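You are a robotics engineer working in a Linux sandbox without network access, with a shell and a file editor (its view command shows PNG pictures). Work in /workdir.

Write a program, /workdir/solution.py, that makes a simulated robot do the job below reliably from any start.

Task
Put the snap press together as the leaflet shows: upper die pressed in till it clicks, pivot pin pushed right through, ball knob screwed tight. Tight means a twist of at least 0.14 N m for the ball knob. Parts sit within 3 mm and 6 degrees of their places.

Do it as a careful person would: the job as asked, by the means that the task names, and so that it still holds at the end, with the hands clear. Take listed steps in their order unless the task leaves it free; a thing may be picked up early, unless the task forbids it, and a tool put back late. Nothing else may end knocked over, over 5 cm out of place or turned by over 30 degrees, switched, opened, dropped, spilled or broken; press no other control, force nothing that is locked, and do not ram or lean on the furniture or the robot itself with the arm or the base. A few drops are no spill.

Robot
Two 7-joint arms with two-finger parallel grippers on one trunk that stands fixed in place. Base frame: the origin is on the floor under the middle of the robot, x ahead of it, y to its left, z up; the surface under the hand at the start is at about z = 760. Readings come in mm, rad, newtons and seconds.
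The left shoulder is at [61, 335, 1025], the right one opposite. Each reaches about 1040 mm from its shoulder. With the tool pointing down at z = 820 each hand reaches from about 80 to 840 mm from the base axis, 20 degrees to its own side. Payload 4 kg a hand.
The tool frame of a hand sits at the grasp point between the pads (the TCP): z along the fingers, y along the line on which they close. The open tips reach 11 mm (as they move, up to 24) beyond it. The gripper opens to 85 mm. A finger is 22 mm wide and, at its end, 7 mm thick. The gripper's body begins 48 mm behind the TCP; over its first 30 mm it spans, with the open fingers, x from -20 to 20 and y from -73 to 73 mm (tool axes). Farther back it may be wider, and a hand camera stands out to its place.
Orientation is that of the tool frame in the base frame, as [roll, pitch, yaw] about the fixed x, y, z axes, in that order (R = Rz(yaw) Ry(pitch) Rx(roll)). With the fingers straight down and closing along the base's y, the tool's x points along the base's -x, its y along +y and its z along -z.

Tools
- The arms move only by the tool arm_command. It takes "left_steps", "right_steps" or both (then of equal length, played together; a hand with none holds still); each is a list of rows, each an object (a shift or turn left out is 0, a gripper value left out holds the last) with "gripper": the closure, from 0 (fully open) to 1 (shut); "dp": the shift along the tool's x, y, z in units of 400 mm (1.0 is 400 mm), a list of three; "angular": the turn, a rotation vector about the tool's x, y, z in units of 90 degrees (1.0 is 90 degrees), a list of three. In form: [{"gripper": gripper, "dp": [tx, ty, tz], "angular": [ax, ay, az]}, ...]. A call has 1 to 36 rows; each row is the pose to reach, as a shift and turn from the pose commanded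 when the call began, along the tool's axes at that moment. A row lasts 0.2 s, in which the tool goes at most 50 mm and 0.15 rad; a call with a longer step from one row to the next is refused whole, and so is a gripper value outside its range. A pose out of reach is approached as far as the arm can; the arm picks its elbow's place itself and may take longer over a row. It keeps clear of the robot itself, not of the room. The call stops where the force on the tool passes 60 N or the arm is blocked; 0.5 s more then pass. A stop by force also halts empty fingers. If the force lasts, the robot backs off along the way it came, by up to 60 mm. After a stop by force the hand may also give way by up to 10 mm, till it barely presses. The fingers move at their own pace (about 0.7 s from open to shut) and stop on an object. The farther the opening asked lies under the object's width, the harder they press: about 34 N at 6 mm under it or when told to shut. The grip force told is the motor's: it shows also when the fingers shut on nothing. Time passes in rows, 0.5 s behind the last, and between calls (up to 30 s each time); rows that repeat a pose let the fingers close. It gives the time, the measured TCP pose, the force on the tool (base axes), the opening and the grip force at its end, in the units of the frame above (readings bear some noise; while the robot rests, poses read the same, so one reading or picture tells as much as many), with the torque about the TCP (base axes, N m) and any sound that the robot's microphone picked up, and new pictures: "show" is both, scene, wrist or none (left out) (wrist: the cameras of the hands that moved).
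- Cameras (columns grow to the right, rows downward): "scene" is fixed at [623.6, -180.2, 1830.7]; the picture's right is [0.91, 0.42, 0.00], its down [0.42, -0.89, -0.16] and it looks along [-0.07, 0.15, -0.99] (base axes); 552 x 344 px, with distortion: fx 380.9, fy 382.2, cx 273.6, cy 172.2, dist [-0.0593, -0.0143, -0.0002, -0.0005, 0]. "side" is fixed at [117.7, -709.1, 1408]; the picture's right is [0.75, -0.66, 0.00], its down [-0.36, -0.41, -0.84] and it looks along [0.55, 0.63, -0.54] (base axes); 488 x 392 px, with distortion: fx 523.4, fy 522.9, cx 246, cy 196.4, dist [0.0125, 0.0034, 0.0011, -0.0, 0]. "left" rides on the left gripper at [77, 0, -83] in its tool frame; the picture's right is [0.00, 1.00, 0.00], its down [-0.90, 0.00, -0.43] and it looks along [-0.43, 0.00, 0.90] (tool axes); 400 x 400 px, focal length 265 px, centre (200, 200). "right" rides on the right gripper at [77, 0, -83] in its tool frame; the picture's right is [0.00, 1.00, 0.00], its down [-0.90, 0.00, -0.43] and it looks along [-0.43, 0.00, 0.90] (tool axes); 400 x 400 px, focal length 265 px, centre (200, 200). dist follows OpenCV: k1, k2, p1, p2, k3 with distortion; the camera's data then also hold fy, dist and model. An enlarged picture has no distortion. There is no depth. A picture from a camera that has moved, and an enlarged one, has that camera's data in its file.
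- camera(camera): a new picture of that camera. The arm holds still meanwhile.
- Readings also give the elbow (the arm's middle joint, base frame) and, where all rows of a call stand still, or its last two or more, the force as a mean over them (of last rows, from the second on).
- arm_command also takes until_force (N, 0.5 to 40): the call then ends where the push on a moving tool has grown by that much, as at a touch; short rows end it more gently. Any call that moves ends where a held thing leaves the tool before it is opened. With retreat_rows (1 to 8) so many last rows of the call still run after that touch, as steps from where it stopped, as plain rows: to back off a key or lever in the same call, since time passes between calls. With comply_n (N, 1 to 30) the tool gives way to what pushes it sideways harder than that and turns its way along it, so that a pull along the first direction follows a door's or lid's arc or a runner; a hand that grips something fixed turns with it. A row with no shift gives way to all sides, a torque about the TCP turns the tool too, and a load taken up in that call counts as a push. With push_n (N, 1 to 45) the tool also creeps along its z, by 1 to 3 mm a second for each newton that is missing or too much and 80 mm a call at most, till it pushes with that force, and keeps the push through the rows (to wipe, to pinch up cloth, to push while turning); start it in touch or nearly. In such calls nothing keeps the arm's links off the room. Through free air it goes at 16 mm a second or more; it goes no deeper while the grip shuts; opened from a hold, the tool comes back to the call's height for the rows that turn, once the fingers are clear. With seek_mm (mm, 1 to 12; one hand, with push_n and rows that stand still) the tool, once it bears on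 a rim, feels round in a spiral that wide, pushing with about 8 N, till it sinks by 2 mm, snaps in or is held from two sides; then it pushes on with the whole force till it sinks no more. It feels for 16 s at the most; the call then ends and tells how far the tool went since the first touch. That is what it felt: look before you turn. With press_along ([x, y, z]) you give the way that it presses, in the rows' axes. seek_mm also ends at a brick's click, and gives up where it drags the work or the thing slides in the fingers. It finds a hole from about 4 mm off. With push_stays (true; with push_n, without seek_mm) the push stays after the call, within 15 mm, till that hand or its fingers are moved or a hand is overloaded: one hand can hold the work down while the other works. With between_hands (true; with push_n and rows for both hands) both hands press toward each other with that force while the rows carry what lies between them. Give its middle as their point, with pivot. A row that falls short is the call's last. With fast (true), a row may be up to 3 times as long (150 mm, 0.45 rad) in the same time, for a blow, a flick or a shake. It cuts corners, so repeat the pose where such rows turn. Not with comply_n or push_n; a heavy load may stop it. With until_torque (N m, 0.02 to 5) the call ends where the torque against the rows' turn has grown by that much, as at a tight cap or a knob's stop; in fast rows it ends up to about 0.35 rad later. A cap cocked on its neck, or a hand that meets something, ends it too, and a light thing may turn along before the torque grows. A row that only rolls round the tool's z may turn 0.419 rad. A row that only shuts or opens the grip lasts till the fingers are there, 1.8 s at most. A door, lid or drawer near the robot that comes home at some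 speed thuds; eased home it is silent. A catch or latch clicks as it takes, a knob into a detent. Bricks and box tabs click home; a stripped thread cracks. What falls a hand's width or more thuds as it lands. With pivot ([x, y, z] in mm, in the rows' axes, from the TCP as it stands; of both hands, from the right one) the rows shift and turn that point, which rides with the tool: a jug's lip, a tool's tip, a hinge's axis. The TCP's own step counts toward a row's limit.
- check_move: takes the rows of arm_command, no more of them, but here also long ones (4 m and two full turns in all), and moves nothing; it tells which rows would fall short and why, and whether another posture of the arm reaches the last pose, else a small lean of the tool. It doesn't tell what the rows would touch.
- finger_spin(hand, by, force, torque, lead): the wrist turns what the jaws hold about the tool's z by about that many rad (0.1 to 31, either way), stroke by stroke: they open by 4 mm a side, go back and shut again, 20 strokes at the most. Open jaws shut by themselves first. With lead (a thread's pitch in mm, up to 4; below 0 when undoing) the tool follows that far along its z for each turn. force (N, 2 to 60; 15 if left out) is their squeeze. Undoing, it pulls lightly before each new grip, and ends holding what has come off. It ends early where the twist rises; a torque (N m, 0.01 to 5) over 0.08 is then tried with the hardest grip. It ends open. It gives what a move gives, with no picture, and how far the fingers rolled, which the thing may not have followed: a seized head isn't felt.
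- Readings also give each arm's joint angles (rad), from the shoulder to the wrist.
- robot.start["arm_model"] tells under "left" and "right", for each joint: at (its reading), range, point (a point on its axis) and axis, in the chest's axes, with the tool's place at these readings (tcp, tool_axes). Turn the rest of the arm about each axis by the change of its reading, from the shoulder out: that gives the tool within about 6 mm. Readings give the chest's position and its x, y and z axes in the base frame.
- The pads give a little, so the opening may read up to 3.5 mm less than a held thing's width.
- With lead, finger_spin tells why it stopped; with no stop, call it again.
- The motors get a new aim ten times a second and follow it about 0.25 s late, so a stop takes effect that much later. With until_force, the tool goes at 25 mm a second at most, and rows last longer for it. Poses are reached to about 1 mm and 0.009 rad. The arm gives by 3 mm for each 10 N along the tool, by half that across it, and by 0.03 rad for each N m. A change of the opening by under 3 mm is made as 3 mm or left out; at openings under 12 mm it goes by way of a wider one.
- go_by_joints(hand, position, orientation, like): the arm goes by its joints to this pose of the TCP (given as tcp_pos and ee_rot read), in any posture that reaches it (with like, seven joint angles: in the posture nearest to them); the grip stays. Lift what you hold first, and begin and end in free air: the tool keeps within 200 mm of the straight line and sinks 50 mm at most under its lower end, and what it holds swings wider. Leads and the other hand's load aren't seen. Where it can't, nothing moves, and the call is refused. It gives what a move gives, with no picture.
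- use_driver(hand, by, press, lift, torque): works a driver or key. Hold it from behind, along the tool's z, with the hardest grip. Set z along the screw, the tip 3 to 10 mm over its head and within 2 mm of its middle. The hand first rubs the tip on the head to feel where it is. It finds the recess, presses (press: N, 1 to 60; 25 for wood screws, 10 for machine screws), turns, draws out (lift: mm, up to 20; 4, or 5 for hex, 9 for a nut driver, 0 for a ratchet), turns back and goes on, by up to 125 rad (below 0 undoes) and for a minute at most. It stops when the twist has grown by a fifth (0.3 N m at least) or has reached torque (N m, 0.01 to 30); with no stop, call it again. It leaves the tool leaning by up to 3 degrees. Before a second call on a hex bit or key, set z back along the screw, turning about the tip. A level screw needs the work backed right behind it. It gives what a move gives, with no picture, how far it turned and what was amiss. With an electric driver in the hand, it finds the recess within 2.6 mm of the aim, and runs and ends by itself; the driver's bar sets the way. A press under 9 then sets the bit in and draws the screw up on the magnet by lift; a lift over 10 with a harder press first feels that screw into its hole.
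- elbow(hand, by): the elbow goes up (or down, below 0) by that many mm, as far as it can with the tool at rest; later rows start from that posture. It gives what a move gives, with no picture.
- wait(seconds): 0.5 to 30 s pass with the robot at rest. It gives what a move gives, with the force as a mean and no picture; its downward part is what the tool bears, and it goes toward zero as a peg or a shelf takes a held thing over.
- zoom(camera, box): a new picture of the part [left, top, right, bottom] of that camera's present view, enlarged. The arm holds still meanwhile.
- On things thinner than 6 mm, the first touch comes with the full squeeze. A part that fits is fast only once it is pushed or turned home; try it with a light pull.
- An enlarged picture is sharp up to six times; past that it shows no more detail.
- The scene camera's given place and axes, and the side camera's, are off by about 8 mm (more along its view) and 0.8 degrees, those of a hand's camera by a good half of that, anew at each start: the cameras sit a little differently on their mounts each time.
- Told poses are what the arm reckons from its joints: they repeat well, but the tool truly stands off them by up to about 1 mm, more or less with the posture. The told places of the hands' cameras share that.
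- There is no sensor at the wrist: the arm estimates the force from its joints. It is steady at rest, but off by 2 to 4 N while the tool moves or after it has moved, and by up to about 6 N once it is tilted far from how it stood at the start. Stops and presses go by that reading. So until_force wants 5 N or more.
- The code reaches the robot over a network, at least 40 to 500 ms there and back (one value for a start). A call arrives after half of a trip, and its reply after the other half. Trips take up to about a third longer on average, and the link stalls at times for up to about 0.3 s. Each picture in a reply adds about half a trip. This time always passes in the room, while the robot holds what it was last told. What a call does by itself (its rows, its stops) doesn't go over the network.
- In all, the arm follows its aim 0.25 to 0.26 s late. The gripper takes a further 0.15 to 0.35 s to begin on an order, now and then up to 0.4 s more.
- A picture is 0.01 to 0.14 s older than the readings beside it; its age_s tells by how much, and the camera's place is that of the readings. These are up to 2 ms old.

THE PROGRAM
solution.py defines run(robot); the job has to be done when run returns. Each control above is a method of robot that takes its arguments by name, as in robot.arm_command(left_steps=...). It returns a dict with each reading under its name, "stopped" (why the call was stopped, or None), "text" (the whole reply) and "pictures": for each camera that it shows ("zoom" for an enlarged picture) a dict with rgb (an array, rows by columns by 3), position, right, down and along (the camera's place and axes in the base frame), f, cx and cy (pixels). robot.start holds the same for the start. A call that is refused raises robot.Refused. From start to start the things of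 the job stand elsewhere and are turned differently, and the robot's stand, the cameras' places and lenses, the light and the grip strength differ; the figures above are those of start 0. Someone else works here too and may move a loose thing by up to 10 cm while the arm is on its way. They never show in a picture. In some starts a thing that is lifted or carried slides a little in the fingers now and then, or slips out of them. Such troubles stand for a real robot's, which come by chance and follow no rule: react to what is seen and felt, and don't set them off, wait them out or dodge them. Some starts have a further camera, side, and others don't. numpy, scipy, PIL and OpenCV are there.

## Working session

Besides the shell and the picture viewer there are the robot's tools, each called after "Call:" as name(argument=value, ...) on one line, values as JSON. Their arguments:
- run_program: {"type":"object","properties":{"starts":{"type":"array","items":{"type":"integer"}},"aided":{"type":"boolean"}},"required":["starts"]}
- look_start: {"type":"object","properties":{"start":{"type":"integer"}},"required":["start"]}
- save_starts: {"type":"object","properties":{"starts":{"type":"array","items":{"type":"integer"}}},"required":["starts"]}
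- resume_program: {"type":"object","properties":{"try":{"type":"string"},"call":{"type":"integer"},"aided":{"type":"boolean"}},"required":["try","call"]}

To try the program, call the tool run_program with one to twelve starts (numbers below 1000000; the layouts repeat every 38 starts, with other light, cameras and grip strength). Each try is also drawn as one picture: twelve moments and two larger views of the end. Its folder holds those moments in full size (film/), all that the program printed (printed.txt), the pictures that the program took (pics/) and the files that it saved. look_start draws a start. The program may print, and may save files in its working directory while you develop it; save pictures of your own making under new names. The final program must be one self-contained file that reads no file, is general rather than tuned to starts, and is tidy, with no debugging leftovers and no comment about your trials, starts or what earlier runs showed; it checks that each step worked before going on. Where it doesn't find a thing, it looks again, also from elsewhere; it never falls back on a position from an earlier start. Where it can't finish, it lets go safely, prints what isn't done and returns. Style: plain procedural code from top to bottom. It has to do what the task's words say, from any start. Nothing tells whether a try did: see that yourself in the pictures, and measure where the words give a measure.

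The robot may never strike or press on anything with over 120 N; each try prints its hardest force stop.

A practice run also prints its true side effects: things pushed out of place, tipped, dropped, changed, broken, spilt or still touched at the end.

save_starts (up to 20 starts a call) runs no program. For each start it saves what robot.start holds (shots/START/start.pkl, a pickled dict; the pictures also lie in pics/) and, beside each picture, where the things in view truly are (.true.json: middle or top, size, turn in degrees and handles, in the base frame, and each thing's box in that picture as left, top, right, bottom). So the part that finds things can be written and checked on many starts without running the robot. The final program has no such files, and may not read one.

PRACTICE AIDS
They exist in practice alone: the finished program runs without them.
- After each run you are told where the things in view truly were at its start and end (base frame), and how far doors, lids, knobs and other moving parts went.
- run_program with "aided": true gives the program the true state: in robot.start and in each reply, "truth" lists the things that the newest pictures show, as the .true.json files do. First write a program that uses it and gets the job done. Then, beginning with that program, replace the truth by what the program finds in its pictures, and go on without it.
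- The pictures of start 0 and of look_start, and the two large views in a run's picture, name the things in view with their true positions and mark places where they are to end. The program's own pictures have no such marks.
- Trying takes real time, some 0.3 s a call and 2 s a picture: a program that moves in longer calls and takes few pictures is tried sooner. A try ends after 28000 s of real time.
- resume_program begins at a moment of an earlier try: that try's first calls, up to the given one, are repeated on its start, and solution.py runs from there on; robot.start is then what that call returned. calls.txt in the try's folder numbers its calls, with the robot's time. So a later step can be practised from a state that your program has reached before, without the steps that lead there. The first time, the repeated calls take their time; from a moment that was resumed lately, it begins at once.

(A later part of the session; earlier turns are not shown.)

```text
[1418 2796s]  check pin 1.97 d[-0.55 -0.77  1.59] tilt[-0.3 -1. ] yaw -0.1 truth [576.0, -69.0, 968.0] y171.0 t91
[1429 2817s]  ease l went 4.5 short 1.92 F [ 0.9  -2.99 -0.8 ]
[1445 2842s]  v41_m_pin moved [-0.54 -0.97 -0.49] [0.2 0.  0. ] sup [1.   0.95] [0.9  0.97] frame moved [-0.3  0.5] lever d[-1.98  0.28 -0.24] tilt[-0.3 -0.3] yaw -0.1 [0.81 0.88]
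[1445 2842s]  check pin 1.03 d[-0.36 -0.9   0.17] tilt[-0.2 -0.2] yaw 0.0 truth [576.0, -71.0, 968.0] y171.0 t91
The press is put together.

start 44: the program ran to its end; ended at 1774 s after 1101 calls; force stops 0; side effects: none; picture: runs/026_start44/film.png
truly, at the start (base frame, mm): snap press frame middle [554.0, -156.0, 872.0], turned -178.0 degrees; lower die middle [644.0, 155.0, 786.0], turned -96.0 degrees; return spring middle [630.0, -23.0, 776.0], turned 169.0 degrees; square ram middle [649.0, 200.0, 812.0], turned -96.0 degrees; press lever middle [483.0, 27.0, 777.0], turned -141.0 degrees; pivot pin middle [486.0, -335.0, 778.0], turned -99.0 degrees; upper die middle [466.0, 194.0, 772.0], turned -90.0 degrees; ball knob middle [639.0, 110.0, 804.0], turned -96.0 degrees; pin cradle middle [494.0, -337.0, 769.0], turned -99.0 degrees; lever rest middle [373.0, -272.0, 768.0], turned -108.0 degrees
truly, at the end (base frame, mm): snap press frame middle [554.0, -155.0, 872.0], turned -178.0 degrees; lower die middle [584.0, -155.0, 801.0], turned 10.0 degrees; return spring middle [585.0, -155.0, 928.0], turned 174.0 degrees; square ram middle [584.0, -155.0, 910.0], turned -88.0 degrees; press lever middle [586.0, -155.0, 974.0], turned -179.0 degrees; pivot pin middle [499.0, -153.0, 968.0], turned -178.0 degrees; upper die middle [584.0, -155.0, 860.0], turned -151.0 degrees; ball knob middle [684.0, -152.0, 997.0], turned -72.0 degrees; pin cradle middle [494.0, -337.0, 769.0], turned -98.0 degrees; lever rest middle [373.0, -272.0, 768.0], turned -108.0 degrees
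troke 38 T [ 0.13 -0.3   0.2 ] F0 [-2.08  0.76  1.1 ] F [-1.24  2.14  1.3 ] 35.7 2.6s stopped in row 7 (right hand): the torque grew by the amount
[1010 1644s]  stroke 90 T [ 0.21 -0.12  0.04] F0 [-0.83  2.53  0.6 ] F [-2.48  4.17  3.4 ] 35.1 3.4s 
[1019 1660s]  STOPPED arm_command stopped in row 10 (right hand): the torque grew by the amount asked; the commanded pose is now the measured one
[1019 1660s]  stroke 64 T [ 0.24 -0.38  0.11] F0 [-1.86  1.35 -0.1 ] F [-0.55  1.72  1.1 ] 35.1 3.3s stopped in row 10 (right hand): the torque grew by the amoun
[1028 1679s]  stroke 90 T [-0.22 -0.08  0.06] F0 [-0.44  2.11 -0.  ] F [-0.53  2.32  1.4 ] 35.7 5.0s 
[1037 1692s]  stroke 90 T [-0.11  0.01 -0.01] F0 [-2.63  2.58  0.7 ] F [-3.82  2.81  1.1 ] 35.7 3.0s 
[1046 1704s]  STOPPED arm_command stopped in row 7 (right hand): the torque grew by the amount asked; the commanded pose is now the measured one
[1046 1704s]  stroke 37 T [-0.14  0.01  0.19] F0 [-0.54  2.12 -0.3 ] F [-0.13  2.5  -0.3 ] 35.7 2.6s stopped in row 7 (right hand): the torque grew by the amount
[1055 1718s]  stroke 90 T [-0.11 -0.1   0.09] F0 [-0.62  2.72 -0.1 ] F [-2.5   3.47  1.6 ] 35.7 3.7s 
[1064 1734s]  stroke 90 T [-0.19 -0.65 -0.06] F0 [-1.22  2.64  0.4 ] F [0.89 2.98 0.8 ] 35.7 3.1s 
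[1072 1751s]  STOPPED arm_command stopped in row 12 (right hand): the torque grew by the amount asked; the commanded pose is now the measured one
[1072 1751s]  stroke 89 T [-0.2   0.07 -0.06] F0 [-0.92  2.63  1.3 ] F [-0.76  1.32  0.4 ] 35.7 3.6s stopped in row 12 (right hand): the torque grew by the amoun
[1081 1760s]  STOPPED arm_command stopped in row 2 (right hand): the torque grew by the amount asked; the commanded pose is now the measured one
[1081 1760s]  stroke 5 T [ 0.23 -0.04 -0.16] F0 [-0.04  2.    0.1 ] F [-0.48  0.61 -0.  ] 35.7 1.0s stopped in row 2 (right hand): the torque grew by the amount
[1090 1770s]  v31_m_knob moved [-0.71  0.49 -0.23] [-0.4 -0.7  0.1] sup [1.   0.99] [0.9 0. ] frame moved [ 0.8 -0. ] lever d[-1.87 -0.24 -0.12] tilt[-0.2 -0.4] yaw -0.3 [0.97 0.98]
[1090 1770s]  check knob 0.66 d[ 0.36 -0.27  0.48] tilt[-0.5  0.8] yaw 0.4 truth [684.0, -152.0, 997.0] y-72.0 t0
[1099 1781s]  v32_m_pin moved [-0.55 -0.28  0.75] [0.1 0.3 0. ] sup [1.   0.95] [0.82 0.96] frame moved [-0.8 -0.1] lever d[-1.87 -0.24 -0.12] tilt[-0.2 -0.4] yaw -0.3 [0.9 0.9]
[1099 1781s]  check pin 1.40 d[ 0.04 -0.83  1.01] tilt[ 0.3 -0.6] yaw -0.0 truth [499.0, -153.0, 968.0] y-178.0 t91
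The press is put together.

start 45: the program ran to its end; ended at 1219 s after 643 calls; force stops 0; side effects: none; picture: runs/026_start45/film.png
truly, at the start (base frame, mm): snap press frame middle [615.0, -107.0, 872.0], turned -48.0 degrees; lower die middle [712.0, 128.0, 786.0], turned -92.0 degrees; return spring middle [446.0, -52.0, 776.0], turned -68.0 degrees; square ram middle [713.0, 173.0, 812.0], turned -92.0 degrees; press lever middle [443.0, -251.0, 785.0], turned -84.0 degrees; pivot pin middle [615.0, -330.0, 778.0], turned -140.0 degrees; upper die middle [617.0, 199.0, 772.0], turned -101.0 degrees; ball knob middle [711.0, 83.0, 804.0], turned -92.0 degrees; lever rest middle [445.0, -268.0, 768.0], turned -84.0 degrees; pin cradle middle [620.0, -337.0, 769.0], turned -140.0 degrees; die rack middle [712.0, 128.0, 779.0], turned -92.0 degrees
truly, at the end (base frame, mm): snap press frame middle [615.0, -107.0, 872.0], turned -48.0 degrees; lower die middle [595.0, -85.0, 801.0], turned -101.0 degrees; return spring middle [596.0, -85.0, 928.0], turned -101.0 degrees; square ram middle [746.0, 172.0, 792.0], turned -90.0 degrees; press lever middle [443.0, -251.0, 785.0], turned -84.0 degrees; pivot pin middle [615.0, -330.0, 778.0], turned -140.0 degrees; upper die middle [617.0, 199.0, 772.0], turned -101.0 degrees; ball knob middle [710.0, 83.0, 804.0], turned -91.0 degrees; interfacing sheet middle [612.0, -763.0, 760.0], its own corners [[759.0, -989.0, 760.0], [856.0, -662.0, 760.0], [472.0, -544.0, 760.0], [375.0, -872.0, 761.0]], 100% lying open
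]  v53_r_ram None truth [746.0, 172.0, 792.0] y-90.0 t67
[500 935s]  v54_r_ram None truth [746.0, 172.0, 792.0] y-90.0 t67
ram: the ram was not found
[500 935s] ===== recover
[513 953s]  v55_m_spring moved [0.18 0.27 0.14] [-0.  0.  0.] sup [0.99 1.  ] [0.86 0.93] frame moved [0.1 0.2] 
[513 953s]  check spring 0.66 d[ 0.15  0.55 -0.33] tilt[ 0.3 -0.4] yaw 1.8 truth [596.0, -85.0, 928.0] y-101.0 t0
[513 953s] ===== ram
[522 977s]  v56_survey kno[710  83 804] lev[ 443 -252  785] ram[745 170 772] pin[ 614 -331  778] upp[616 199 772]
[532 998s]  v57_r_ram [750.  191.3 774.2] z[ 0.92 -0.38 -0.07] sup 0.35 truth [746.0, 172.0, 792.0] y-90.0 t67
[539 1008s]  v58_r_ram None truth [746.0, 172.0, 792.0] y-90.0 t67
[541 1011s]  v59_r_ram None truth [746.0, 172.0, 792.0] y-90.0 t67
[547 1018s]  v60_r_ram None truth [746.0, 172.0, 792.0] y-90.0 t67
[549 1022s]  v61_r_ram None truth [746.0, 172.0, 792.0] y-90.0 t67
[551 1025s]  v62_r_ram None truth [746.0, 172.0, 792.0] y-90.0 t67
[553 1028s]  v63_r_ram None truth [746.0, 172.0, 792.0] y-90.0 t67
[558 1035s]  v64_r_ram None truth [746.0, 172.0, 792.0] y-90.0 t67
[560 1038s]  v65_r_ram None truth [746.0, 172.0, 792.0] y-90.0 t67
ram: the ram was not found
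[560 1038s] ===== recover
[573 1055s]  v66_m_spring moved [ 0.24  0.18 -0.01] [ 0.  -0.1  0. ] sup [1.   0.99] [0.84 0.9 ] frame moved [0.2 0.1] 
[573 1055s]  check spring 0.71 d[ 0.17  0.57 -0.39] tilt[ 0.3 -0.5] yaw 2.2 truth [596.0, -85.0, 928.0] y-101.0 t0
[573 1055s] ===== ram
[582 1078s]  v67_survey kno[710  83 804] lev[ 443 -252  785] ram[744 170 772] pin[ 614 -331  778] upp[616 199 772]
[593 1100s]  v68_r_ram [751.4 192.6 772. ] z[ 0.9  -0.43 -0.  ] sup 0.35 truth [746.0, 172.0, 792.0] y-90.0 t67
[600 1109s]  v69_r_ram None truth [746.0, 172.0, 792.0] y-90.0 t67
[603 1114s]  v70_r_ram None truth [746.0, 172.0, 792.0] y-90.0 t67
[608 1120s]  v71_r_ram None truth [746.0, 172.0, 792.0] y-90.0 t67
[610 1124s]  v72_r_ram [706.  114.6 812.4] z[-0. -0.  1.] sup 0.40 truth [746.0, 172.0, 792.0] y-90.0 t67
[624 1141s]  v73_r_ram [738.3 164.7 776.3] z[-0.95 -0.04  0.32] sup 0.29 truth [746.0, 172.0, 792.0] y-90.0 t67
[631 1150s]  v74_r_ram None truth [746.0, 172.0, 792.0] y-90.0 t67
[634 1153s]  v75_r_ram None truth [746.0, 172.0, 792.0] y-90.0 t67
[639 1160s]  v76_r_ram None truth [746.0, 172.0, 792.0] y-90.0 t67
[641 1163s]  v77_r_ram None truth [746.0, 172.0, 792.0] y-90.0 t67
ram: the ram was not found
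Not done: ram, upper die, lever, pin, knob, tightening the knob.

start 46: the program did not end by itself; ended at 15 s after 14 calls; force stops 0; side effects: none; picture: runs/026_start46/film.png
truly, at the start (base frame, mm): snap press frame middle [630.0, -2.0, 872.0], turned -116.0 degrees; lower die middle [684.0, 215.0, 786.0], turned -81.0 degrees; return spring middle [493.0, -51.0, 776.0], turned -95.0 degrees; square ram middle [677.0, 259.0, 812.0], turned -81.0 degrees; press lever middle [414.0, -289.0, 777.0], turned 48.0 degrees; pivot pin middle [659.0, -232.0, 778.0], turned -116.0 degrees; upper die middle [587.0, 218.0, 772.0], turned -78.0 degrees; ball knob middle [692.0, 171.0, 804.0], turned -81.0 degrees; lever rest middle [423.0, -172.0, 768.0], turned -108.0 degrees; die rack middle [684.0, 215.0, 779.0], turned -81.0 degrees; pin cradle middle [667.0, -236.0, 769.0], turned -116.0 degrees
truly, at the end (base frame, mm): snap press frame middle [630.0, -2.0, 872.0], turned -116.0 degrees; lower die middle [684.0, 215.0, 786.0], turned -81.0 degrees; return spring middle [493.0, -51.0, 776.0], turned -95.0 degrees; square ram middle [677.0, 259.0, 812.0], turned -81.0 degrees; press lever middle [414.0, -289.0, 777.0], turned 48.0 degrees; pivot pin middle [659.0, -232.0, 778.0], turned -116.0 degrees; upper die middle [587.0, 218.0, 772.0], turned -78.0 degrees; ball knob middle [692.0, 171.0, 804.0], turned -81.0 degrees; interfacing sheet middle [612.0, -663.0, 760.0], its own corners [[758.0, -889.0, 760.0], [855.0, -562.0, 760.0], [472.0, -445.0, 760.0], [375.0, -772.0, 761.0]], 100% lying open

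start 47: the program ran to its end; ended at 2832 s after 1647 calls; force stops 0; side effects: none; picture: runs/026_start47/film.png
truly, at the start (base frame, mm): snap press frame middle [655.0, 28.0, 872.0], turned 176.0 degrees; lower die middle [759.0, 187.0, 786.0], turned -102.0 degrees; return spring middle [647.0, 308.0, 776.0], turned 154.0 degrees; square ram middle [769.0, 231.0, 812.0], turned -102.0 degrees; press lever middle [503.0, -161.0, 785.0], turned -93.0 degrees; pivot pin middle [735.0, -211.0, 778.0], turned -126.0 degrees; upper die middle [567.0, 195.0, 772.0], turned -139.0 degrees; ball knob middle [750.0, 143.0, 804.0], turned -102.0 degrees; lever rest middle [502.0, -178.0, 768.0], turned -93.0 degrees
truly, at the end (base frame, mm): snap press frame middle [655.0, 28.0, 872.0], turned 176.0 degrees; lower die middle [685.0, 26.0, 801.0], turned -163.0 degrees; return spring middle [686.0, 26.0, 928.0], turned 88.0 degrees; square ram middle [685.0, 26.0, 910.0], turned -94.0 degrees; press lever middle [687.0, 24.0, 974.0], turned 175.0 degrees; pivot pin middle [601.0, 35.0, 968.0], turned 176.0 degrees; upper die middle [685.0, 26.0, 860.0], turned 80.0 degrees; ball knob middle [785.0, 15.0, 999.0], turned -21.0 degrees; interfacing sheet middle [662.0, -663.0, 760.0], its own corners [[808.0, -889.0, 760.0], [905.0, -562.0, 760.0], [522.0, -445.0, 760.0], [425.0, -772.0, 761.0]], 100% lying open
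 STOPPED arm_command stopped in row 5 (left hand): the torque grew by the amount asked; the commanded pose is now the measured one
[1573 2562s]  stroke 28 T [ 0.14 -0.33 -0.1 ] F0 [-1.41  0.1   3.1 ] F [-0.7  -0.04  3.9 ] 35.1 2.4s stopped in row 5 (left hand): the torque grew by the amount 
[1581 2574s]  v69_m_knob moved [0.04 0.2  1.55] [-0.5 -0.1 -0.1] sup [1.   0.99] [1. 0.] frame moved [-0.2  0.2] lever d[-0.09  0.35 -0.41] tilt[-0.5 -0.2] yaw 0.2 [0.99 0.97]
[1581 2574s]  check knob 3.80 d[0.48 0.19 3.68] tilt[0.5 0.7] yaw -0.3 truth [784.0, 16.0, 999.0] y13.0 t0
[1588 2585s]  v70_m_pin moved [0.61 0.09 0.49] [ 0.5 -0.4  0. ] sup [0.95 1.  ] [0.9  0.82] frame moved [-0.1 -0.4] lever d[-0.09  0.35 -0.41] tilt[-0.5 -0.2] yaw 0.2 [0.78 0.7 ]
[1588 2585s]  check pin 1.20 d[ 0.56 -0.76  0.36] tilt[-0.6 -1.4] yaw 0.1 truth [600.0, 35.0, 968.0] y175.0 t91
[1593 2591s]  last_look left knob [ 0.23 -1.36  0.77]
[1600 2602s]  STOPPED arm_command stopped in row 4 (left hand): the torque grew by the amount asked; the commanded pose is now the measured one
[1600 2602s]  stroke 22 T [-0.17  0.17 -0.13] F0 [ 0.24 -0.58  2.8 ] F [-0.98 -0.27  2.3 ] 35.6 1.9s stopped in row 4 (left hand): the torque grew by the amount 
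[1609 2613s]  STOPPED arm_command stopped in row 3 (left hand): the torque grew by the amount asked; the commanded pose is now the measured one
[1609 2613s]  stroke 12 T [ 0.05  0.22 -0.06] F0 [-0.81  0.14  2.  ] F [-0.14  0.5   3.1 ] 35.1 1.2s stopped in row 3 (left hand): the torque grew by the amount 
[1620 2624s]  v71_m_knob moved [-0.77  2.04  2.33] [-0.4 -0.3  0. ] sup [1. 1.] [1. 0.] frame moved [-0.4 -0.7] lever d[-0.29  1.71  0.13] tilt[ 0.1 -0.4] yaw -0.4 [0.99 0.89]
[1620 2624s]  check knob 1.93 d[-0.08 -0.05  1.85] tilt[-0.4  0.8] yaw 0.4 truth [785.0, 15.0, 999.0] y-21.0 t0
[1624 2630s]  v72_m_pin moved [-0.02 -0.06 -0.08] [ 0.3 -0.2 -0. ] sup [0.96 0.94] [0.67 0.92] frame moved [0.8 0.9] lever d[-0.29  1.71  0.13] tilt[ 0.1 -0.4] yaw -0.4 [0.31 0.43]
[1624 2630s]  check pin 2.11 d[-0.38 -0.85  1.62] tilt[-0.9 -1.8] yaw 0.1 truth [601.0, 37.0, 968.0] y175.0 t91
[1633 2646s]  ease l went 2.1 short 4.33 F [ 2.67 -6.42  2.01]
[1643 2660s]  v73_m_pin moved [-0.95 -0.67  0.55] [ 0.4 -0.3  0. ] sup [0.98 0.97] [0.77 0.89] frame moved [-0.3 -0.1] lever d[-0.29  1.71  0.13] tilt[ 0.1 -0.4] yaw -0.4 [0.22 0.58]
[1643 2660s]  check pin 1.04 d[-0.53 -0.79  0.13] tilt[-0.1 -0.3] yaw -0.0 truth [601.0, 35.0, 968.0] y176.0 t91
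The press is put together.

start 48: the program ran to its end; ended at 2253 s after 1187 calls; force stops 0; side effects: none; picture: runs/026_start48/film.png
truly, at the start (base frame, mm): snap press frame middle [641.0, -29.0, 872.0], turned 101.0 degrees; lower die middle [694.0, 189.0, 786.0], turned -105.0 degrees; return spring middle [573.0, 313.0, 776.0], turned 41.0 degrees; square ram middle [705.0, 233.0, 812.0], turned -105.0 degrees; press lever middle [444.0, -267.0, 785.0], turned 72.0 degrees; pivot pin middle [665.0, -217.0, 778.0], turned -126.0 degrees; upper die middle [554.0, 155.0, 772.0], turned -88.0 degrees; ball knob middle [683.0, 146.0, 804.0], turned -105.0 degrees; lever rest middle [430.0, -210.0, 768.0], turned -108.0 degrees; pin cradle middle [671.0, -222.0, 769.0], turned -126.0 degrees
truly, at the end (base frame, mm): snap press frame middle [641.0, -29.0, 872.0], turned 101.0 degrees; lower die middle [647.0, -59.0, 801.0], turned -44.0 degrees; return spring middle [646.0, -59.0, 928.0], turned -53.0 degrees; square ram middle [646.0, -59.0, 910.0], turned -169.0 degrees; press lever middle [647.0, -61.0, 974.0], turned 101.0 degrees; pivot pin middle [635.0, 26.0, 968.0], turned 101.0 degrees; upper die middle [646.0, -59.0, 860.0], turned -92.0 degrees; ball knob middle [666.0, -157.0, 1004.0], turned -17.0 degrees; interfacing sheet middle [612.0, -663.0, 760.0], its own corners [[758.0, -889.0, 760.0], [855.0, -562.0, 760.0], [472.0, -445.0, 760.0], [375.0, -772.0, 761.0]], 100% lying open
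.13  0.18  6.96] tilt[0.3 0.2] yaw 0.2 truth [666.0, -157.0, 1004.0] y-17.0 t0
[1092 2010s] ===== finish
[1102 2023s]  v40_m_pin moved [-0.95  0.07  1.92] [ 0.  -0.2 -0. ] sup [0.96 1.  ] [0.99 0.88] frame moved [-0.7 -1.2] lever d[-0.16  0.61 -1.08] tilt[-0.3  0.1] yaw 0.2 [0.9  0.86]
[1102 2023s]  check pin 2.85 d[ 0.08 -1.02  2.62] tilt[-0.7 -0.1] yaw -0.2 truth [635.0, 26.0, 968.0] y101.0 t91
tightening: the pin isn't right through
[1102 2023s] ===== recover
[1116 2043s]  v41_m_knob moved [0.09 0.89 0.36] [-0.1  0.   0.1] sup [1. 1.] [0.96 0.85] frame moved [-0.   0.8] lever d[-0.03  0.48 -1.11] tilt[-0.2  0.1] yaw 0.1 [0.88 0.99]
[1116 2043s]  check knob 7.13 d[-0.17  0.17  7.12] tilt[0.3 0.3] yaw 0.3 truth [666.0, -157.0, 1004.0] y-17.0 t0
[1116 2043s] ===== finish
[1126 2056s]  v42_m_pin moved [-0.64  0.12  1.7 ] [-0.  -0.5 -0. ] sup [0.96 1.  ] [0.95 0.94] frame moved [-0.7 -1.4] lever d[-0.03  0.48 -1.11] tilt[-0.2  0.1] yaw 0.1 [0.88 0.9 ]
[1126 2056s]  check pin 2.94 d[ 0.4  -0.95  2.56] tilt[-1.  0.] yaw -0.3 truth [635.0, 26.0, 968.0] y101.0 t91
tightening: the pin isn't right through
[1126 2056s] ===== recover
[1141 2076s]  v43_m_knob moved [0.09 0.78 0.13] [0.  0.1 0. ] sup [1. 1.] [0.93 0.86] frame moved [-0.   0.6] lever d[-0.06  0.48 -1.12] tilt[-0.1  0.1] yaw 0.1 [0.76 0.97]
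[1141 2076s]  check knob 6.95 d[-0.12  0.2   6.94] tilt[0.2 0.3] yaw 0.3 truth [666.0, -157.0, 1004.0] y-17.0 t0
[1141 2076s] ===== finish
[1151 2089s]  v44_m_pin moved [-0.91 -0.12  1.83] [-0.1 -0.3  0. ] sup [0.94 0.97] [0.97 0.87] frame moved [-0.6 -1.4] lever d[-0.06  0.48 -1.12] tilt[-0.1  0.1] yaw 0.1 [0.88 0.9 ]
[1151 2089s]  check pin 3.03 d[ 0.21 -1.09  2.63] tilt[-1.1  0.2] yaw -0.3 truth [635.0, 26.0, 968.0] y101.0 t91
tightening: the pin isn't right through
[1151 2089s] ===== recover
[1165 2109s]  v45_m_knob moved [-0.16  0.64  0.05] [ 0.  -0.1 -0. ] sup [1. 1.] [0.93 0.91] frame moved [-0.2  0.7] lever d[-0.18  0.53 -1.15] tilt[-0.   0.1] yaw 0.1 [0.85 0.97]
[1165 2109s]  check knob 6.81 d[-0.08  0.15  6.8 ] tilt[0.1 0.2] yaw 0.3 truth [666.0, -157.0, 1004.0] y-17.0 t0
[1165 2109s] ===== finish
[1175 2122s]  v46_m_pin moved [-0.68 -0.05  1.87] [-0.  -0.1  0. ] sup [0.98 1.  ] [0.95 0.89] frame moved [-0.4 -1.6] lever d[-0.18  0.53 -1.15] tilt[-0.   0.1] yaw 0.1 [0.87 0.88]
[1175 2122s]  check pin 2.99 d[ 0.03 -1.09  2.63] tilt[-1.   0.2] yaw -0.3 truth [635.0, 26.0, 968.0] y101.0 t91
tightening: the pin isn't right through
Not done: tightening the knob.

start 49: the program ran to its end; ended at 1858 s after 1004 calls; force stops 0; side effects: none; picture: runs/026_start49/film.png
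truly, at the start (base frame, mm): 
truly, at the end (base frame, mm): snap press frame middle [557.0, -83.0, 872.0], turned 4.0 degrees; lower die middle [527.0, -84.0, 801.0], turned 29.0 degrees; return spring middle [528.0, -85.0, 928.0], turned -175.0 degrees; square ram middle [527.0, -85.0, 910.0], turned -87.0 degrees; press lever middle [526.0, -84.0, 974.0], turned 4.0 degrees; pivot pin middle [612.0, -83.0, 968.0], turned 2.0 degrees; upper die middle [527.0, -85.0, 860.0], turned -38.0 degrees; ball knob middle [428.0, -91.0, 997.0], turned -130.0 degrees; interfacing sheet middle [562.0, -763.0, 760.0], its own corners [[709.0, -989.0, 760.0], [806.0, -662.0, 760.0], [422.0, -544.0, 760.0], [325.0, -872.0, 761.0]], 100% lying open
]  stroke 34 T [ 0.27 -0.07  0.11] F0 [ 0.38 -0.23 -0.3 ] F [ 0.66 -0.65  0.1 ] 35.7 3.0s stopped in row 6 (right hand): the torque grew by the amount
[941 1800s]  stroke 90 T [-0.04 -0.37 -0.06] F0 [ 0.36 -0.63  1.6 ] F [-0.75  2.06  1.6 ] 35.1 3.3s 
[946 1814s]  STOPPED arm_command stopped in row 12 (right hand): the torque grew by the amount asked; the commanded pose is now the measured one
[946 1814s]  stroke 83 T [-0.11 -0.08  0.09] F0 [ 0.82  0.24 -0.1 ] F [1.3  1.31 0.4 ] 35.1 3.7s stopped in row 12 (right hand): the torque grew by the amoun
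[955 1832s]  stroke 90 T [ 0.08 -0.67 -0.01] F0 [1.06 0.83 0.2 ] F [ 0.09 -0.31  2.1 ] 35.7 4.4s 
[964 1845s]  STOPPED arm_command stopped in row 8 (right hand): the torque grew by the amount asked; the commanded pose is now the measured one
[964 1845s]  stroke 47 T [ 0.26  0.1  -0.14] F0 [1.17 2.33 0.5 ] F [-0.01 -1.5  -1.2 ] 35.7 2.3s stopped in row 8 (right hand): the torque grew by the amount
[973 1857s]  STOPPED arm_command stopped in row 3 (right hand): the torque grew by the amount asked; the commanded pose is now the measured one
[973 1857s]  stroke 6 T [-0.27 -0.12 -0.25] F0 [-0.09 -1.3  -0.6 ] F [-1.1  -1.33 -0.5 ] 35.7 1.3s stopped in row 3 (right hand): the torque grew by the amount
[980 1866s]  REFUSED go_by_joints it found no way there; nothing moved
[980 1866s]  REFUSED go_by_joints it found no way there; nothing moved
[980 1866s]  REFUSED go_by_joints it found no way there; nothing moved
[980 1867s]  REFUSED go_by_joints it found no way there; nothing moved
[980 1867s]  travel failed right
[980 1867s]  REFUSED go_by_joints it found no way there; nothing moved
[980 1867s]  REFUSED go_by_joints it found no way there; nothing moved
[980 1867s]  REFUSED go_by_joints it found no way there; nothing moved
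[980 1868s]  REFUSED go_by_joints it found no way there; nothing moved
[980 1868s]  travel failed right
[986 1877s]  v29_m_knob moved [0.31 0.77 0.11] [-0.4  0.5 -0.1] sup [1. 1.] [0.86 0.  ] frame moved [1.7 0.4] lever d[-1.75 -0.61 -0.08] tilt[-0.1  0.5] yaw -0.4 [0.98 0.98]
[986 1877s]  check knob 0.86 d[ 0.3  -0.31  0.43] tilt[ 0.6 -0.1] yaw 0.3 truth [428.0, -91.0, 997.0] y-130.0 t0
[992 1885s]  v30_m_pin moved [-1.55 -0.16  0.41] [ 0.3 -0.9  0. ] sup [1.   0.95] [0.87 0.95] frame moved [-1.  -0.1] lever d[-1.75 -0.61 -0.08] tilt[-0.1  0.5] yaw -0.4 [0.85 0.7 ]
[992 1885s]  check pin 1.30 d[-0.43 -0.76  0.76] tilt[-0.8 -0.5] yaw -0.0 truth [612.0, -83.0, 968.0] y2.0 t91
The press is put together.
```

```bash
cd /workdir/runs; tail -12 026_start46/printed.txt | cut -c1-200; for s in 38 39 40 41 42 43 44 45 47 48 49; do echo "--- $s"; grep -nE "slipped|left the tool|TEXT|^[a-z]|REFUSED|hand_over|put_down" 026_start$s/printed.txt | grep -v "not found" | cut -c1-150 | uniq -f2 | head -14; done
```

```text
--- 38
46:[454 869s]  hand_over left
93:upper die: the upper die didn't go in
141:[867 2038s]  STOPPED go_by_joints stopped (right hand): the held thing left the tool; the commanded pose is now the measured one
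142:upper die: the upper die slipped out of the fingers
152:upper die: the upper die is no longer where it was
--- 39
38:[297 588s]  hand_over right
41:[331 644s]  REFUSED go_by_joints it found no way there; nothing moved
46:upper die: the left arm found no way
107:upper die: the upper die didn't go in
198:[933 2404s]  STOPPED go_by_joints stopped (left hand): the held thing left the tool; the commanded pose is now the measured one
199:upper die: the upper die slipped out of the fingers
--- 40
13:[110 326s]  STOPPED arm_command stopped in row 1 (left hand): the held thing left the tool; the commanded pose is now the measured one
21:[159 396s]  STOPPED go_by_joints stopped (right hand): the held thing left the tool; the commanded pose is now the measured one
22:[159 396s]  TEXT heard: thud
23:spring: the spring slipped out of the fingers
25:[160 398s]  TEXT heard: thud, thud
32:spring: no hand can take the spring where it is
--- 41
48:[425 765s]  hand_over left
109:upper die: the upper die didn't go in
129:[708 1530s]  TEXT heard: snap
149:[857 1875s]  TEXT heard: thud
151:lever: the lever didn't go in
156:[889 1946s]  hand_over right
157:[889 1946s]  put_down right
158:lever: the hands can't bring the lever to the press
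167:[942 2058s]  hand_over left
170:[971 2121s]  hand_over right
--- 42
36:upper die: the fingers missed the upper die
47:[378 770s]  hand_over left
50:[406 821s]  STOPPED go_by_joints stopped (right hand): the held thing left the tool; the commanded pose is now the measured one
51:[406 821s]  TEXT heard: thud
52:upper die: the upper die slipped out of the fingers
--- 43
52:[425 784s]  hand_over left
107:upper die: the upper die didn't go in
120:[707 1610s]  TEXT heard: snap
--- 44
52:[433 752s]  hand_over right
58:[501 871s]  TEXT heard: snap
--- 45
29:[243 492s]  STOPPED arm_command stopped in row 4 (left hand): the held thing left the tool; the commanded pose is now the measured one
30:ram: the ram slipped out of the fingers
--- 47
43:[318 630s]  hand_over left
54:[396 802s]  TEXT heard: snap
137:tightening: the knob isn't tight
--- 48
52:ram: the ram didn't go in
57:[456 890s]  REFUSED go_by_joints it found no way there; nothing moved
72:[535 1017s]  hand_over left
84:[623 1229s]  TEXT heard: snap
102:[772 1480s]  hand_over left
103:[789 1518s]  REFUSED go_by_joints it found no way there; nothing moved
108:pin: the right arm found no way
113:[810 1560s]  hand_over left
116:[839 1610s]  hand_over right
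157:tightening: the pin isn't right through
--- 49
53:[426 849s]  hand_over left
65:[497 1042s]  TEXT heard: snap
148:[980 1866s]  REFUSED go_by_joints it found no way there; nothing moved
```

```bash
cd /workdir/runs; cat 026_start46/printed.txt | head; tail -3 026_start46/calls.txt; ls 026_start46; sed -n 40,92p 026_start38/printed.txt | cut -c1-170; sed -n 134,156p 026_start38/printed.txt | cut -c1-170
```

```text
12 14.2 s zoom
13 14.5 s zoom
14 14.8 s zoom
calls.txt
film
film.png
pics
printed.txt
solution.py
[420 822s]  check ram 0.38 d[-0.27  0.27  0.04] tilt[ 0.3 -0.1] yaw -0.2 truth [652.0, -190.0, 910.0] y-143.0 t180
[420 822s] ===== upper die
[432 843s]  v14_r_upperdie [579.   83.5 772.2] z[0. 0. 1.] sup 0.96 truth [579.0, 84.0, 772.0] y-133.0 t180
[432 843s]  plan left stem slope 89 cost 6.2 8
[444 858s]  last_look left upper die [ 1.15 -0.38 -0.44]
[452 865s]  grip left upper die 16.6 -> 7.9 [-1.1  1.   1. ]
[454 869s]  hand_over left
[463 894s]  v15_m_upperdie moved [-2.08 -0.28 -0.12] [-0.9 -0.3  0.3] sup [1.   0.92] [0.94 0.  ] frame moved [-0.1 -1.3] 
[471 903s]  grip right upper die 31.0 -> 21.6 [-1.5 -1.1  0.8]
[508 976s]  v16_m_upperdie moved [-2.72  1.19 -1.62] [ 0.2 -7.4  0.6] sup [0.95 0.92 0.9 ] [0.91 0.8  0.82] frame moved [-0.3  0.2] 
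[520 1006s]  press l 12 z 982.1 [np.float64(11.9), np.float64(0.7)]
[534 1053s]  press l 13 z 982.1 [np.float64(13.6), np.float64(-2.0)]
[535 1058s]  press r 8 z 853.0 [np.float64(13.0), np.float64(-6.1)]
[536 1064s]  press l 19 z 982.1 [np.float64(19.5), np.float64(-3.0)]
[537 1069s]  press r 14 z 853.9 [np.float64(19.8), np.float64(-13.6)]
[538 1075s]  press l 25 z 982.1 [np.float64(25.2), np.float64(-13.4)]
[539 1081s]  press r 20 z 854.8 [np.float64(25.5), np.float64(-14.5)]
[540 1087s]  press l 31 z 982.0 [np.float64(31.7), np.float64(-14.1)]
[541 1093s]  STOPPED arm_command stopped in row 8 (right hand): the arm was blocked; the commanded pose is now the measured one
[541 1093s]  press r 26 z 858.2 [np.float64(3.6), np.float64(-4.8)]
[542 1098s]  press l 37 z 981.8 [np.float64(34.9), np.float64(-4.8)]
[543 1105s]  STOPPED arm_command stopped in row 8 (right hand): the arm was blocked (hand on something outside); the commanded pose is now the measured one
[543 1105s]  press r 32 z 857.9 [np.float64(36.1), np.float64(-6.8)]
[544 1111s]  STOPPED arm_command stopped in row 8 (left hand): the arm was blocked; the commanded pose is now the measured one
[544 1111s]  press l 43 z 982.1 [np.float64(3.2), np.float64(-1.0)]
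[545 1115s]  press r 2 z 857.1 [np.float64(2.8), np.float64(-1.4)]
[568 1165s]  v17_m_upperdie moved [-0.67  0.56  0.28] [ 0.   6.  -0.4] sup [0.89 0.95 0.79] [0.91 0.99 0.82] frame moved [-0.6  0.1] 
[577 1188s]  press l 12 z 982.1 [np.float64(11.4), np.float64(1.4)]
[591 1228s]  press l 13 z 982.0 [np.float64(12.4), np.float64(-0.1)]
[592 1234s]  press r 8 z 855.7 [np.float64(12.6), np.float64(-10.6)]
[593 1239s]  press l 19 z 982.2 [np.float64(18.8), np.float64(-10.0)]
[594 1245s]  press r 14 z 856.1 [np.float64(18.8), np.float64(-12.9)]
[595 1250s]  press l 25 z 982.1 [np.float64(25.3), np.float64(-12.9)]
[596 1256s]  press r 20 z 857.2 [np.float64(25.7), np.float64(-14.2)]
[597 1261s]  press l 31 z 982.1 [np.float64(31.5), np.float64(-14.1)]
[598 1269s]  STOPPED arm_command stopped in row 8 (right hand): the arm was blocked (hand on something outside); the commanded pose is now the measured one
[598 1269s]  press r 26 z 858.1 [np.float64(30.9), np.float64(-7.4)]
[599 1276s]  STOPPED arm_command stopped in row 8 (left hand): the arm was blocked; the commanded pose is now the measured one
[599 1276s]  press l 37 z 982.3 [np.float64(0.2), np.float64(-0.1)]
[600 1281s]  press r 2 z 857.4 [np.float64(1.8), np.float64(-0.8)]
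[624 1334s]  v18_m_upperdie moved [-0.01  0.39 -0.49] [-0.1  0.7 -1.6] sup [0.98 0.93 0.77] [0.92 0.87 0.82] frame moved [0.1 0.1] 
[633 1359s]  press l 12 z 982.4 [np.float64(11.8), np.float64(1.8)]
[647 1399s]  press l 13 z 982.5 [np.float64(13.3), np.float64(-3.0)]
[648 1405s]  press r 8 z 855.8 [np.float64(13.3), np.float64(-6.9)]
[649 1410s]  press l 19 z 982.4 [np.float64(19.0), np.float64(-4.4)]
[650 1416s]  press r 14 z 856.6 [np.float64(19.3), np.float64(-15.4)]
[651 1422s]  press l 25 z 982.2 [np.float64(25.4), np.float64(-15.6)]
[652 1427s]  press r 20 z 857.1 [np.float64(25.3), np.float64(-16.8)]
[653 1433s]  press l 31 z 982.2 [np.float64(31.1), np.float64(-16.6)]
[654 1439s]  press r 26 z 858.4 [np.float64(31.4), np.float64(-19.3)]
[655 1446s]  STOPPED arm_command stopped in row 8 (left hand): the arm was blocked; the commanded pose is now the measured one
[655 1446s]  press l 37 z 983.5 [np.float64(2.1), np.float64(-8.9)]
[656 1451s]  press r 2 z 857.3 [np.float64(2.2), np.float64(-6.2)]
[858 2011s]  STOPPED arm_command stopped in row 8 (right hand): the arm was blocked (hand on something outside); the commanded pose is now the measured one
[858 2011s]  press r 26 z 858.4 [np.float64(31.5), np.float64(-9.4)]
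[859 2018s]  STOPPED arm_command stopped in row 8 (left hand): the arm was blocked; the commanded pose is now the measured one
[859 2018s]  press l 37 z 982.4 [np.float64(2.9), np.float64(-1.5)]
[860 2023s]  press r 2 z 858.3 [np.float64(2.7), np.float64(-4.2)]
upper die: the upper die didn't go in
[863 2030s] ===== recover
[867 2038s]  STOPPED go_by_joints stopped (right hand): the held thing left the tool; the commanded pose is now the measured one
upper die: the upper die slipped out of the fingers
[867 2038s] ===== recover
[868 2040s]  ease r went 53.2 short 1.77 F [-1.36 -1.36 -0.7 ]
[890 2076s]  v23_m_ram moved [ 1.46 -0.46 -0.36] [0.  0.6 0. ] sup [0.96 0.94] [0.78 0.91] frame moved [2.1 0.3] 
[890 2076s]  check ram 1.14 d[-0.83 -0.41 -0.66] tilt[ 0.6 -0.2] yaw 0.0 truth [653.0, -191.0, 910.0] y-144.0 t180
[890 2076s] ===== upper die
[892 2079s]  v24_r_upperdie None truth [568.0, -463.0, 771.0] y-21.0 t90
[904 2103s]  v25_survey kno[687   6 804] lev[ 472 -223  776] pin[ 649 -333  778] upp[ 569 -458  771]
[908 2116s]  v26_r_upperdie [ 566.7 -462.3  770.8] z[0.34 0.94 0.01] sup 0.97 truth [568.0, -463.0, 771.0] y-21.0 t90
[908 2116s]  plan right body slope 82 cost 1.0 6
upper die: the upper die is no longer where it was
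[913 2122s] ===== recover
[925 2142s]  v27_m_ram moved [ 1.56 -0.14  0.08] [-0.   0.2  0. ] sup [0.97 0.97] [0.79 0.92] frame moved [ 1.9 -0. ] 
[925 2142s]  check ram 1.38 d[-1.13 -0.45 -0.66] tilt[ 0.7 -0.1] yaw 0.2 truth [653.0, -191.0, 910.0] y-144.0 t180
[925 2142s] ===== upper die
```

```bash
cd /workdir/runs; sed -n 6,30p 026_start40/printed.txt | cut -c1-170; echo; sed -n 28,56p 026_start42/printed.txt | cut -c1-170; echo; sed -n 22,32p 026_start45/printed.txt | cut -c1-170
```

```text
[54 223s] v02_survey lea[917 153 893] kno[706 263 804] low[714 308 786] lev[449 -33 785] ram[723 352 813] spr[527 212 776] pin[ 576 -167  777] upp[565 343 772]
[54 223s] ===== lower die
[61 241s]  v03_r_lowerdie [710.7 301.5 785.8] z[ 0. -0.  1.] sup 1.00 truth [711.0, 303.0, 786.0] y-100.0 t0
[61 243s]  plan left body slope 20 cost 3.4 9
[69 255s]  last_look left lower die [ 0.49 -0.56  0.59]
[75 262s]  grip left lower die 32.8 -> 23.7 [-1.1 -0.7  0. ]
[97 312s]  v04_m_lowerdie moved [-4.33  0.63 -0.55] [-0.4 -4.1 -1.2] sup [0.99 1.   0.97] [0.9  0.9  0.97] frame moved [0.1 0.7] 
[110 326s]  STOPPED arm_command stopped in row 1 (left hand): the held thing left the tool; the commanded pose is now the measured one
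[121 345s]  v05_m_lowerdie moved [-0.    0.23  0.06] [ 0.2  2.1 -0.1] sup [0. 1.] [0.97 0.93] frame moved [-0.6  0.4] 
[121 345s]  check lower die 1.92 d[ 0.67 -0.21  0.02] tilt[ 2.2 -0.3] yaw -0.2 truth [606.0, -13.0, 801.0] y-36.0 t0
[121 345s] ===== spring
[134 361s]  v06_r_spring [527.9 207.5 776. ] z[ 0. -0.  1.] sup 0.99 truth [528.0, 209.0, 776.0] y43.0 t0
[134 363s]  plan right top slope 70 cost 0.5 12
[150 384s]  last_look right spring [0.46 0.41 0.52]
[155 389s]  grip right spring 40.5 -> 31.6 [ 0.2 -0.5  0.4]
[159 396s]  STOPPED go_by_joints stopped (right hand): the held thing left the tool; the commanded pose is now the measured one
[159 396s]  TEXT heard: thud
spring: the spring slipped out of the fingers
[159 396s] ===== recover
[160 398s]  TEXT heard: thud, thud
[189 433s]  v07_m_lowerdie moved [ 0.01 -0.63 -0.23] [-0.6 -1.2  0. ] sup [1. 1.] [0.98 0.96] frame moved [ 0.7 -0.5] 
[189 433s]  check lower die 0.61 d[-0.05 -0.33 -0.26] tilt[1.  0.2] yaw -0.1 truth [606.0, -13.0, 801.0] y-36.0 t0
[189 433s] ===== spring
[198 446s]  v08_r_spring None truth [644.0, -361.0, 16.0] y-84.0 t90
[210 473s]  v09_survey kno[706 262 804] lev[447 -33 777] ram[723 352 812] spr[ 568 -161  775] pin[565 341 785] upper die:NONE

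[237 546s]  grip left ram 41.0 -> 32.7 [-0.1 -1.2  1.2]
[267 604s]  v10_m_ram moved [-0.59  0.49  0.12] [ 2.9 -0.  -4.9] sup [1.   0.89 0.95] [0.95 0.88 0.86] frame moved [-0.   0.1] 
[293 644s]  v11_m_ram moved [ 0.32  0.97 -0.18] [ 0.6 -0.1  0.1] sup [1.   0.88] [1.  0.8] frame moved [0.1 0.1] 
[293 644s]  check ram 1.00 d[ 0.21  0.97 -0.13] tilt[-0.1 -0.6] yaw 0.0 truth [627.0, -90.0, 910.0] y-83.0 t180
[293 644s] ===== upper die
[303 659s]  v12_r_upperdie [667.5 182.5 772.2] z[ 0. -0.  1.] sup 1.00 truth [667.0, 183.0, 772.0] y-86.0 t180
[303 660s]  plan left stem slope 89 cost 6.4 4
[307 669s]  last_look left upper die [0.18 0.28 0.04]
upper die: the fingers missed the upper die
[319 679s] ===== recover
[334 703s]  v13_m_ram moved [ 0.38  0.01 -0.24] [ 0.4 -0.2  0. ] sup [0.87 0.9 ] [0.81 0.89] frame moved [ 0.  -0.9] 
[334 703s]  check ram 1.96 d[ 0.58  1.85 -0.23] tilt[-0.2 -1. ] yaw 0.0 truth [627.0, -90.0, 910.0] y-83.0 t180
[334 703s] ===== upper die
[344 715s]  v14_r_upperdie None truth [606.0, 135.0, 772.0] y-84.0 t180
[357 740s]  v15_survey kno[748  64 804] lev[ 456 -155  769] pin[ 627 -309  778] upp[606 135 772]
[364 755s]  v16_r_upperdie [605.1 133.4 772.4] z[-0. -0.  1.] sup 0.98 truth [606.0, 135.0, 772.0] y-84.0 t180
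[364 756s]  plan left stem slope 89 cost 6.4 6
[368 761s]  last_look left upper die [ 1.06  0.63 -0.09]
[376 767s]  grip left upper die 16.3 -> 8.0 [-1.1 -0.3 -0.9]
[378 770s]  hand_over left
[393 798s]  v17_m_upperdie moved [ 0.39  0.01 -1.28] [ 0.5 -0.6 -0. ] sup [0.92 0.98] [0.92 0.  ] frame moved [ 0.  -1.7] 
[398 804s]  grip right upper die 30.8 -> 21.7 [-0.5 -1.   1.5]
[406 821s]  STOPPED go_by_joints stopped (right hand): the held thing left the tool; the commanded pose is now the measured one
[406 821s]  TEXT heard: thud
upper die: the upper die slipped out of the fingers
[406 821s] ===== recover
[419 847s]  v18_m_ram moved [-0.06  0.79 -0.11] [-0.1 -0.1 -0.1] sup [0.84 0.89] [0.79 0.88] frame moved [-0.3  0.5] 
[419 847s]  check ram 2.21 d[ 0.83  2.03 -0.24] tilt[-0.3 -1. ] yaw 0.3 truth [627.0, -90.0, 910.0] y-83.0 t180
[419 847s] ===== upper die

[213 453s]  v08_m_spring moved [ 0.81  0.16 -0.83] [-0.2  0.1 -0.1] sup [0.9  0.67] [0.85 0.88] frame moved [0.4 0.2] 
[213 453s]  check spring 0.76 d[ 0.31 -0.08 -0.67] tilt[0.1 0.1] yaw -0.1 truth [596.0, -85.0, 928.0] y-101.0 t0
[213 453s] ===== ram
[228 471s]  v09_r_ram [712.1 174.2 812.4] z[ 0. -0.  1.] sup 0.93 truth [713.0, 173.0, 812.0] y-92.0 t180
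[228 474s]  plan left head slope 75 cost 0.6 84
[233 482s]  last_look left ram [-0.31 -0.46 -0.59]
[241 489s]  grip left ram 42.1 -> 32.4 [-0.8  0.8 -2.4]
[243 492s]  STOPPED arm_command stopped in row 4 (left hand): the held thing left the tool; the commanded pose is now the measured one
ram: the ram slipped out of the fingers
[243 492s] ===== recover
[259 513s]  v10_m_spring moved [0.17 0.4  0.4 ] [ 0.3 -0.3 -0. ] sup [0.97 1.  ] [0.81 0.91] frame moved [ 0.2 -0.4] 
```

```bash
cd /workdir/runs; cat > /tmp/pr.py <<'E'
import re,sys
for s in sys.argv[1:]:
    out=[]
    for l in open(f'/workdir/runs/026_start{s}/printed.txt'):
        m=re.search(r'press ([lr]) (\d+) z ([\d.]+) \[np.float64\((.*?)\), np.float64\((.*?)\)\]',l)
        if m and float(m[3])<900: out.append('%s@%s:%s'%(m[2],m[3][1:],m[4] if m[1]=='l' else m[5]))
        elif 'm_upperdie' in l: out.append('\n   '+re.search(r'v\d+',l)[0]+re.search(r'moved.*?sup',l)[0][5:-3])
        elif 'snap' in l or 'pop' in l: out.append('SNAP')
        elif 'blocked' in l: out.append('B' + ('o' if 'outside' in l else '')+re.search(r'\((.)',l)[1])
        elif 'ease' in l and out and len(out)<400 and 'check' not in ''.join(out[-3:]): out.append('e'+re.search(r'short ([\d.]+)',l)[1])
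        elif 'check upper' in l: break
    print(s,' '.join(out)[:1500])
E
python3 /tmp/pr.py 39 41 43 44 47 48 49; python3 - <<'E'
import cv2,numpy as np
a=[cv2.imread('/workdir/runs/026_start38/'+f) for f in ('v16_m_upperdie.jpg','v17_m_upperdie.jpg')]+[cv2.imread('/workdir/runs/026_start43/v17_m_upperdie.jpg')]
cv2.imwrite('/tmp/a.jpg',cv2.resize(np.vstack(a),None,fx=.75,fy=.75,interpolation=cv2.INTER_AREA))
E
```

```text
39 
   v13 [ 0.77 -0.46 -1.74] [-0.9  0.1  0.1]  
   v15 [-0.78  0.15 -1.23] [ 0.1  0.7 -0.1]  8@50.1:-8.7 14@50.6:-11.5 20@51.6:-12.0 Bl 26@54.2:0.0 Bl 32@54.5:-5.0 Br 2@54.5:-0.9 
   v16 [-0.32  0.06  0.91] [-0.   5.9  0.2]  8@52.3:-6.8 14@52.9:-12.8 20@53.5:-13.8 Bl 26@54.9:-9.6 32@56.7:-19.4 Bol 38@59.1:-2.4 Bol 43@59.7:-3.7 2@59.6:-1.5 
   v17 [-1.34 -0.07  3.59] [ 0.2 10.7  0.6]  8@57.6:-6.8 14@58.3:-14.3 20@58.8:-17.0 26@59.2:-21.9 Bol 32@59.3:-8.1 38@59.9:-29.0 Bol 43@62.2:-6.4 2@62.1:-2.3 
   v19 [0.73 0.1  7.79] [-0.4  6.2 -0.4]  8@61.1:-9.6 14@61.2:-14.5 20@61.3:-20.3 26@61.4:-26.4 32@62.0:-30.1 38@62.0:-33.1 Bol 43@61.8:-10.9 2@61.3:-2.8 
   v20 [0.77 0.35 0.21] [-0.2 -0.3 -0.2]  8@61.0:-5.4 14@61.2:-13.5 20@61.8:-19.7 26@62.1:-26.9 32@62.3:-30.1 38@62.6:-34.2 Bol 43@62.2:-12.8 2@61.6:-2.2 
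   v21 [-0.08 -0.22  0.98] [0.8 3.  0.7]  8@61.7:-5.8 14@61.9:-14.6 20@62.0:-20.1 26@62.1:-27.2 32@62.7:-31.0 38@62.4:-33.1 Bol 43@62.3:-10.8 2@61.6:-2.6 e1.93 
   v23 [-0.74  0.12 -0.49] [-0.7 -2.2 -0.8]  8@62.3:-6.3 14@62.5:-14.2 20@62.7:-20.3 26@62.9:-26.1 32@63.1:-30.6 38@63.2:-36.2 43@63.5:-39.1 2@61.9:-2.6 
   v24 [-0.4   0.68  2.04] [-0.8 10.3  0.4]  e3.96 
   v25 [-0.46 -0.49 -0.5 ] [ 0.9 -0.5  0. ]  e3.78 e43.82
41 
   v15 [ 0.38 -0.14 -0.48] [ 0.3 -0.  -0.1]  
   v16 [-0.48  0.43 -0.91] [0.2 0.9 0.2]  8@53.4:-8.2 14@53.6:-14.7 20@54.2:-17.4 26@55.5:-20.7 Br 32@56.1:-10.5 Bor 38@57.8:-9.3 Bor 43@58.1:-7.5 2@58.0:-4.6 
   v17 [-0.97 -0.26  1.52] [-0.   8.1  0.2]  8@57.0:-8.7 14@57.2:-14.5 20@57.3:-19.7 26@58.2:-23.0 32@58.7:-27.8 Bor 38@58.2:-12.0 Bor 43@57.9:-8.6 2@58.0:-3.4 
   v18 [-0.14  0.11 -0.42] [-0.   1.3 -0. ]  8@57.2:-8.3 14@57.4:-15.4 20@57.9:-18.6 26@58.6:-23.2 Bor 32@58.1:-8.5 38@58.1:-27.8 Bor 43@57.9:-4.5 2@57.9:-2.7 
   v20 [ 0.3  -0.02  0.72] [-0.  -5.9 -0. ]  8@55.4:-6.3 14@55.5:-14.7 20@55.9:-20.5 26@55.7:-21.4 Br 32@55.7:-11.3 Br SNAP 38@58.0:-8.8 2@58.0:-3.9 
   v21 [-0.55  0.33 -0.26] [0.1 0.3 0. ] 
43 
   v15 [ 0.9  -0.3   1.16] [ 0.6  0.7 -0.1]  
   v16 [ 0.59  0.57 -0.19] [-0.1  1.3 -0.2]  8@49.6:-8.5 14@50.4:-10.0 Br 20@51.2:-3.9 26@53.9:-15.0 Br 32@56.9:1.6 Bor 38@56.9:-1.6 Bl 2@57.5:-3.2 
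   v17 [-1.48 -0.25  2.76] [-0.2 19.  -0.3]  8@56.6:-8.3 14@56.7:-14.1 20@57.3:-18.0 26@57.3:-22.5 Bor 32@56.9:-4.7 Bl 2@56.8:-2.1 
   v18 [ 0.35  0.49 -0.32] [0.1 1.1 0. ]  8@57.0:-8.3 14@57.1:-13.7 20@57.2:-18.4 26@57.2:-23.5 Bor 32@56.8:-4.2 Bl 2@56.7:-1.8 
   v20 [ 0.71 -0.09 -0.55] [0.2 1.2 0.1]  8@56.6:-8.6 14@56.9:-14.4 20@57.5:-20.7 SNAP 26@58.3:-23.2 2@58.0:-0.7 
   v21 [ 0.21  1.28 -0.05] [-0.1  0.4  0. ] 
44 
   v15 [-0.35  0.58 -0.95] [ 0.9  0.7 -0.3]  
   v16 [-0.23 -0.32 -0.19] [-0.1  0.8 -0.3]  SNAP 8@57.9:-7.5 2@56.1:-2.1 
   v17 [ 0.29 -0.04 -0.21] [-0.  -0.   0.1] 
47 
   v13 [-0.62 -0.84 -0.38] [1.4 0.8 0.2]  
   v14 [ 0.05  0.82 -3.72] [ 0.3 -1.6 -0.3]  8@52.1:-8.7 14@52.5:-14.8 20@52.7:-16.6 SNAP Br 26@53.6:-7.0 2@53.6:-4.0 
   v15 [-0.12 -0.9  -0.24] [ 0.1  0.1 -0. ] 
48 
   v17 [ 0.38 -0.37 -0.21] [-0.2 -0.2  0. ]  
   v18 [ 1.7   0.32 -0.98] [0.1 1.4 0.1]  8@51.0:-7.4 14@51.3:-14.2 20@51.9:-20.6 SNAP 26@53.3:-24.2 2@52.8:-1.9 
   v19 [ 2.64  1.16 -0.13] [ 0.6 -0.4  0.1] 
49 
   v15 [-0.22 -0.52 -2.4 ] [-0.3  0.6  0. ]  
   v16 [-0.86  0.23 -0.28] [ 0.  -0.  -0.1]  8@53.6:-6.7 14@53.8:-13.7 20@54.6:-18.8 SNAP 26@56.0:-23.0 2@55.6:-2.1 
   v17 [-0.69  0.26 -0.36] [-0.2  0.2 -0. ] 
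```

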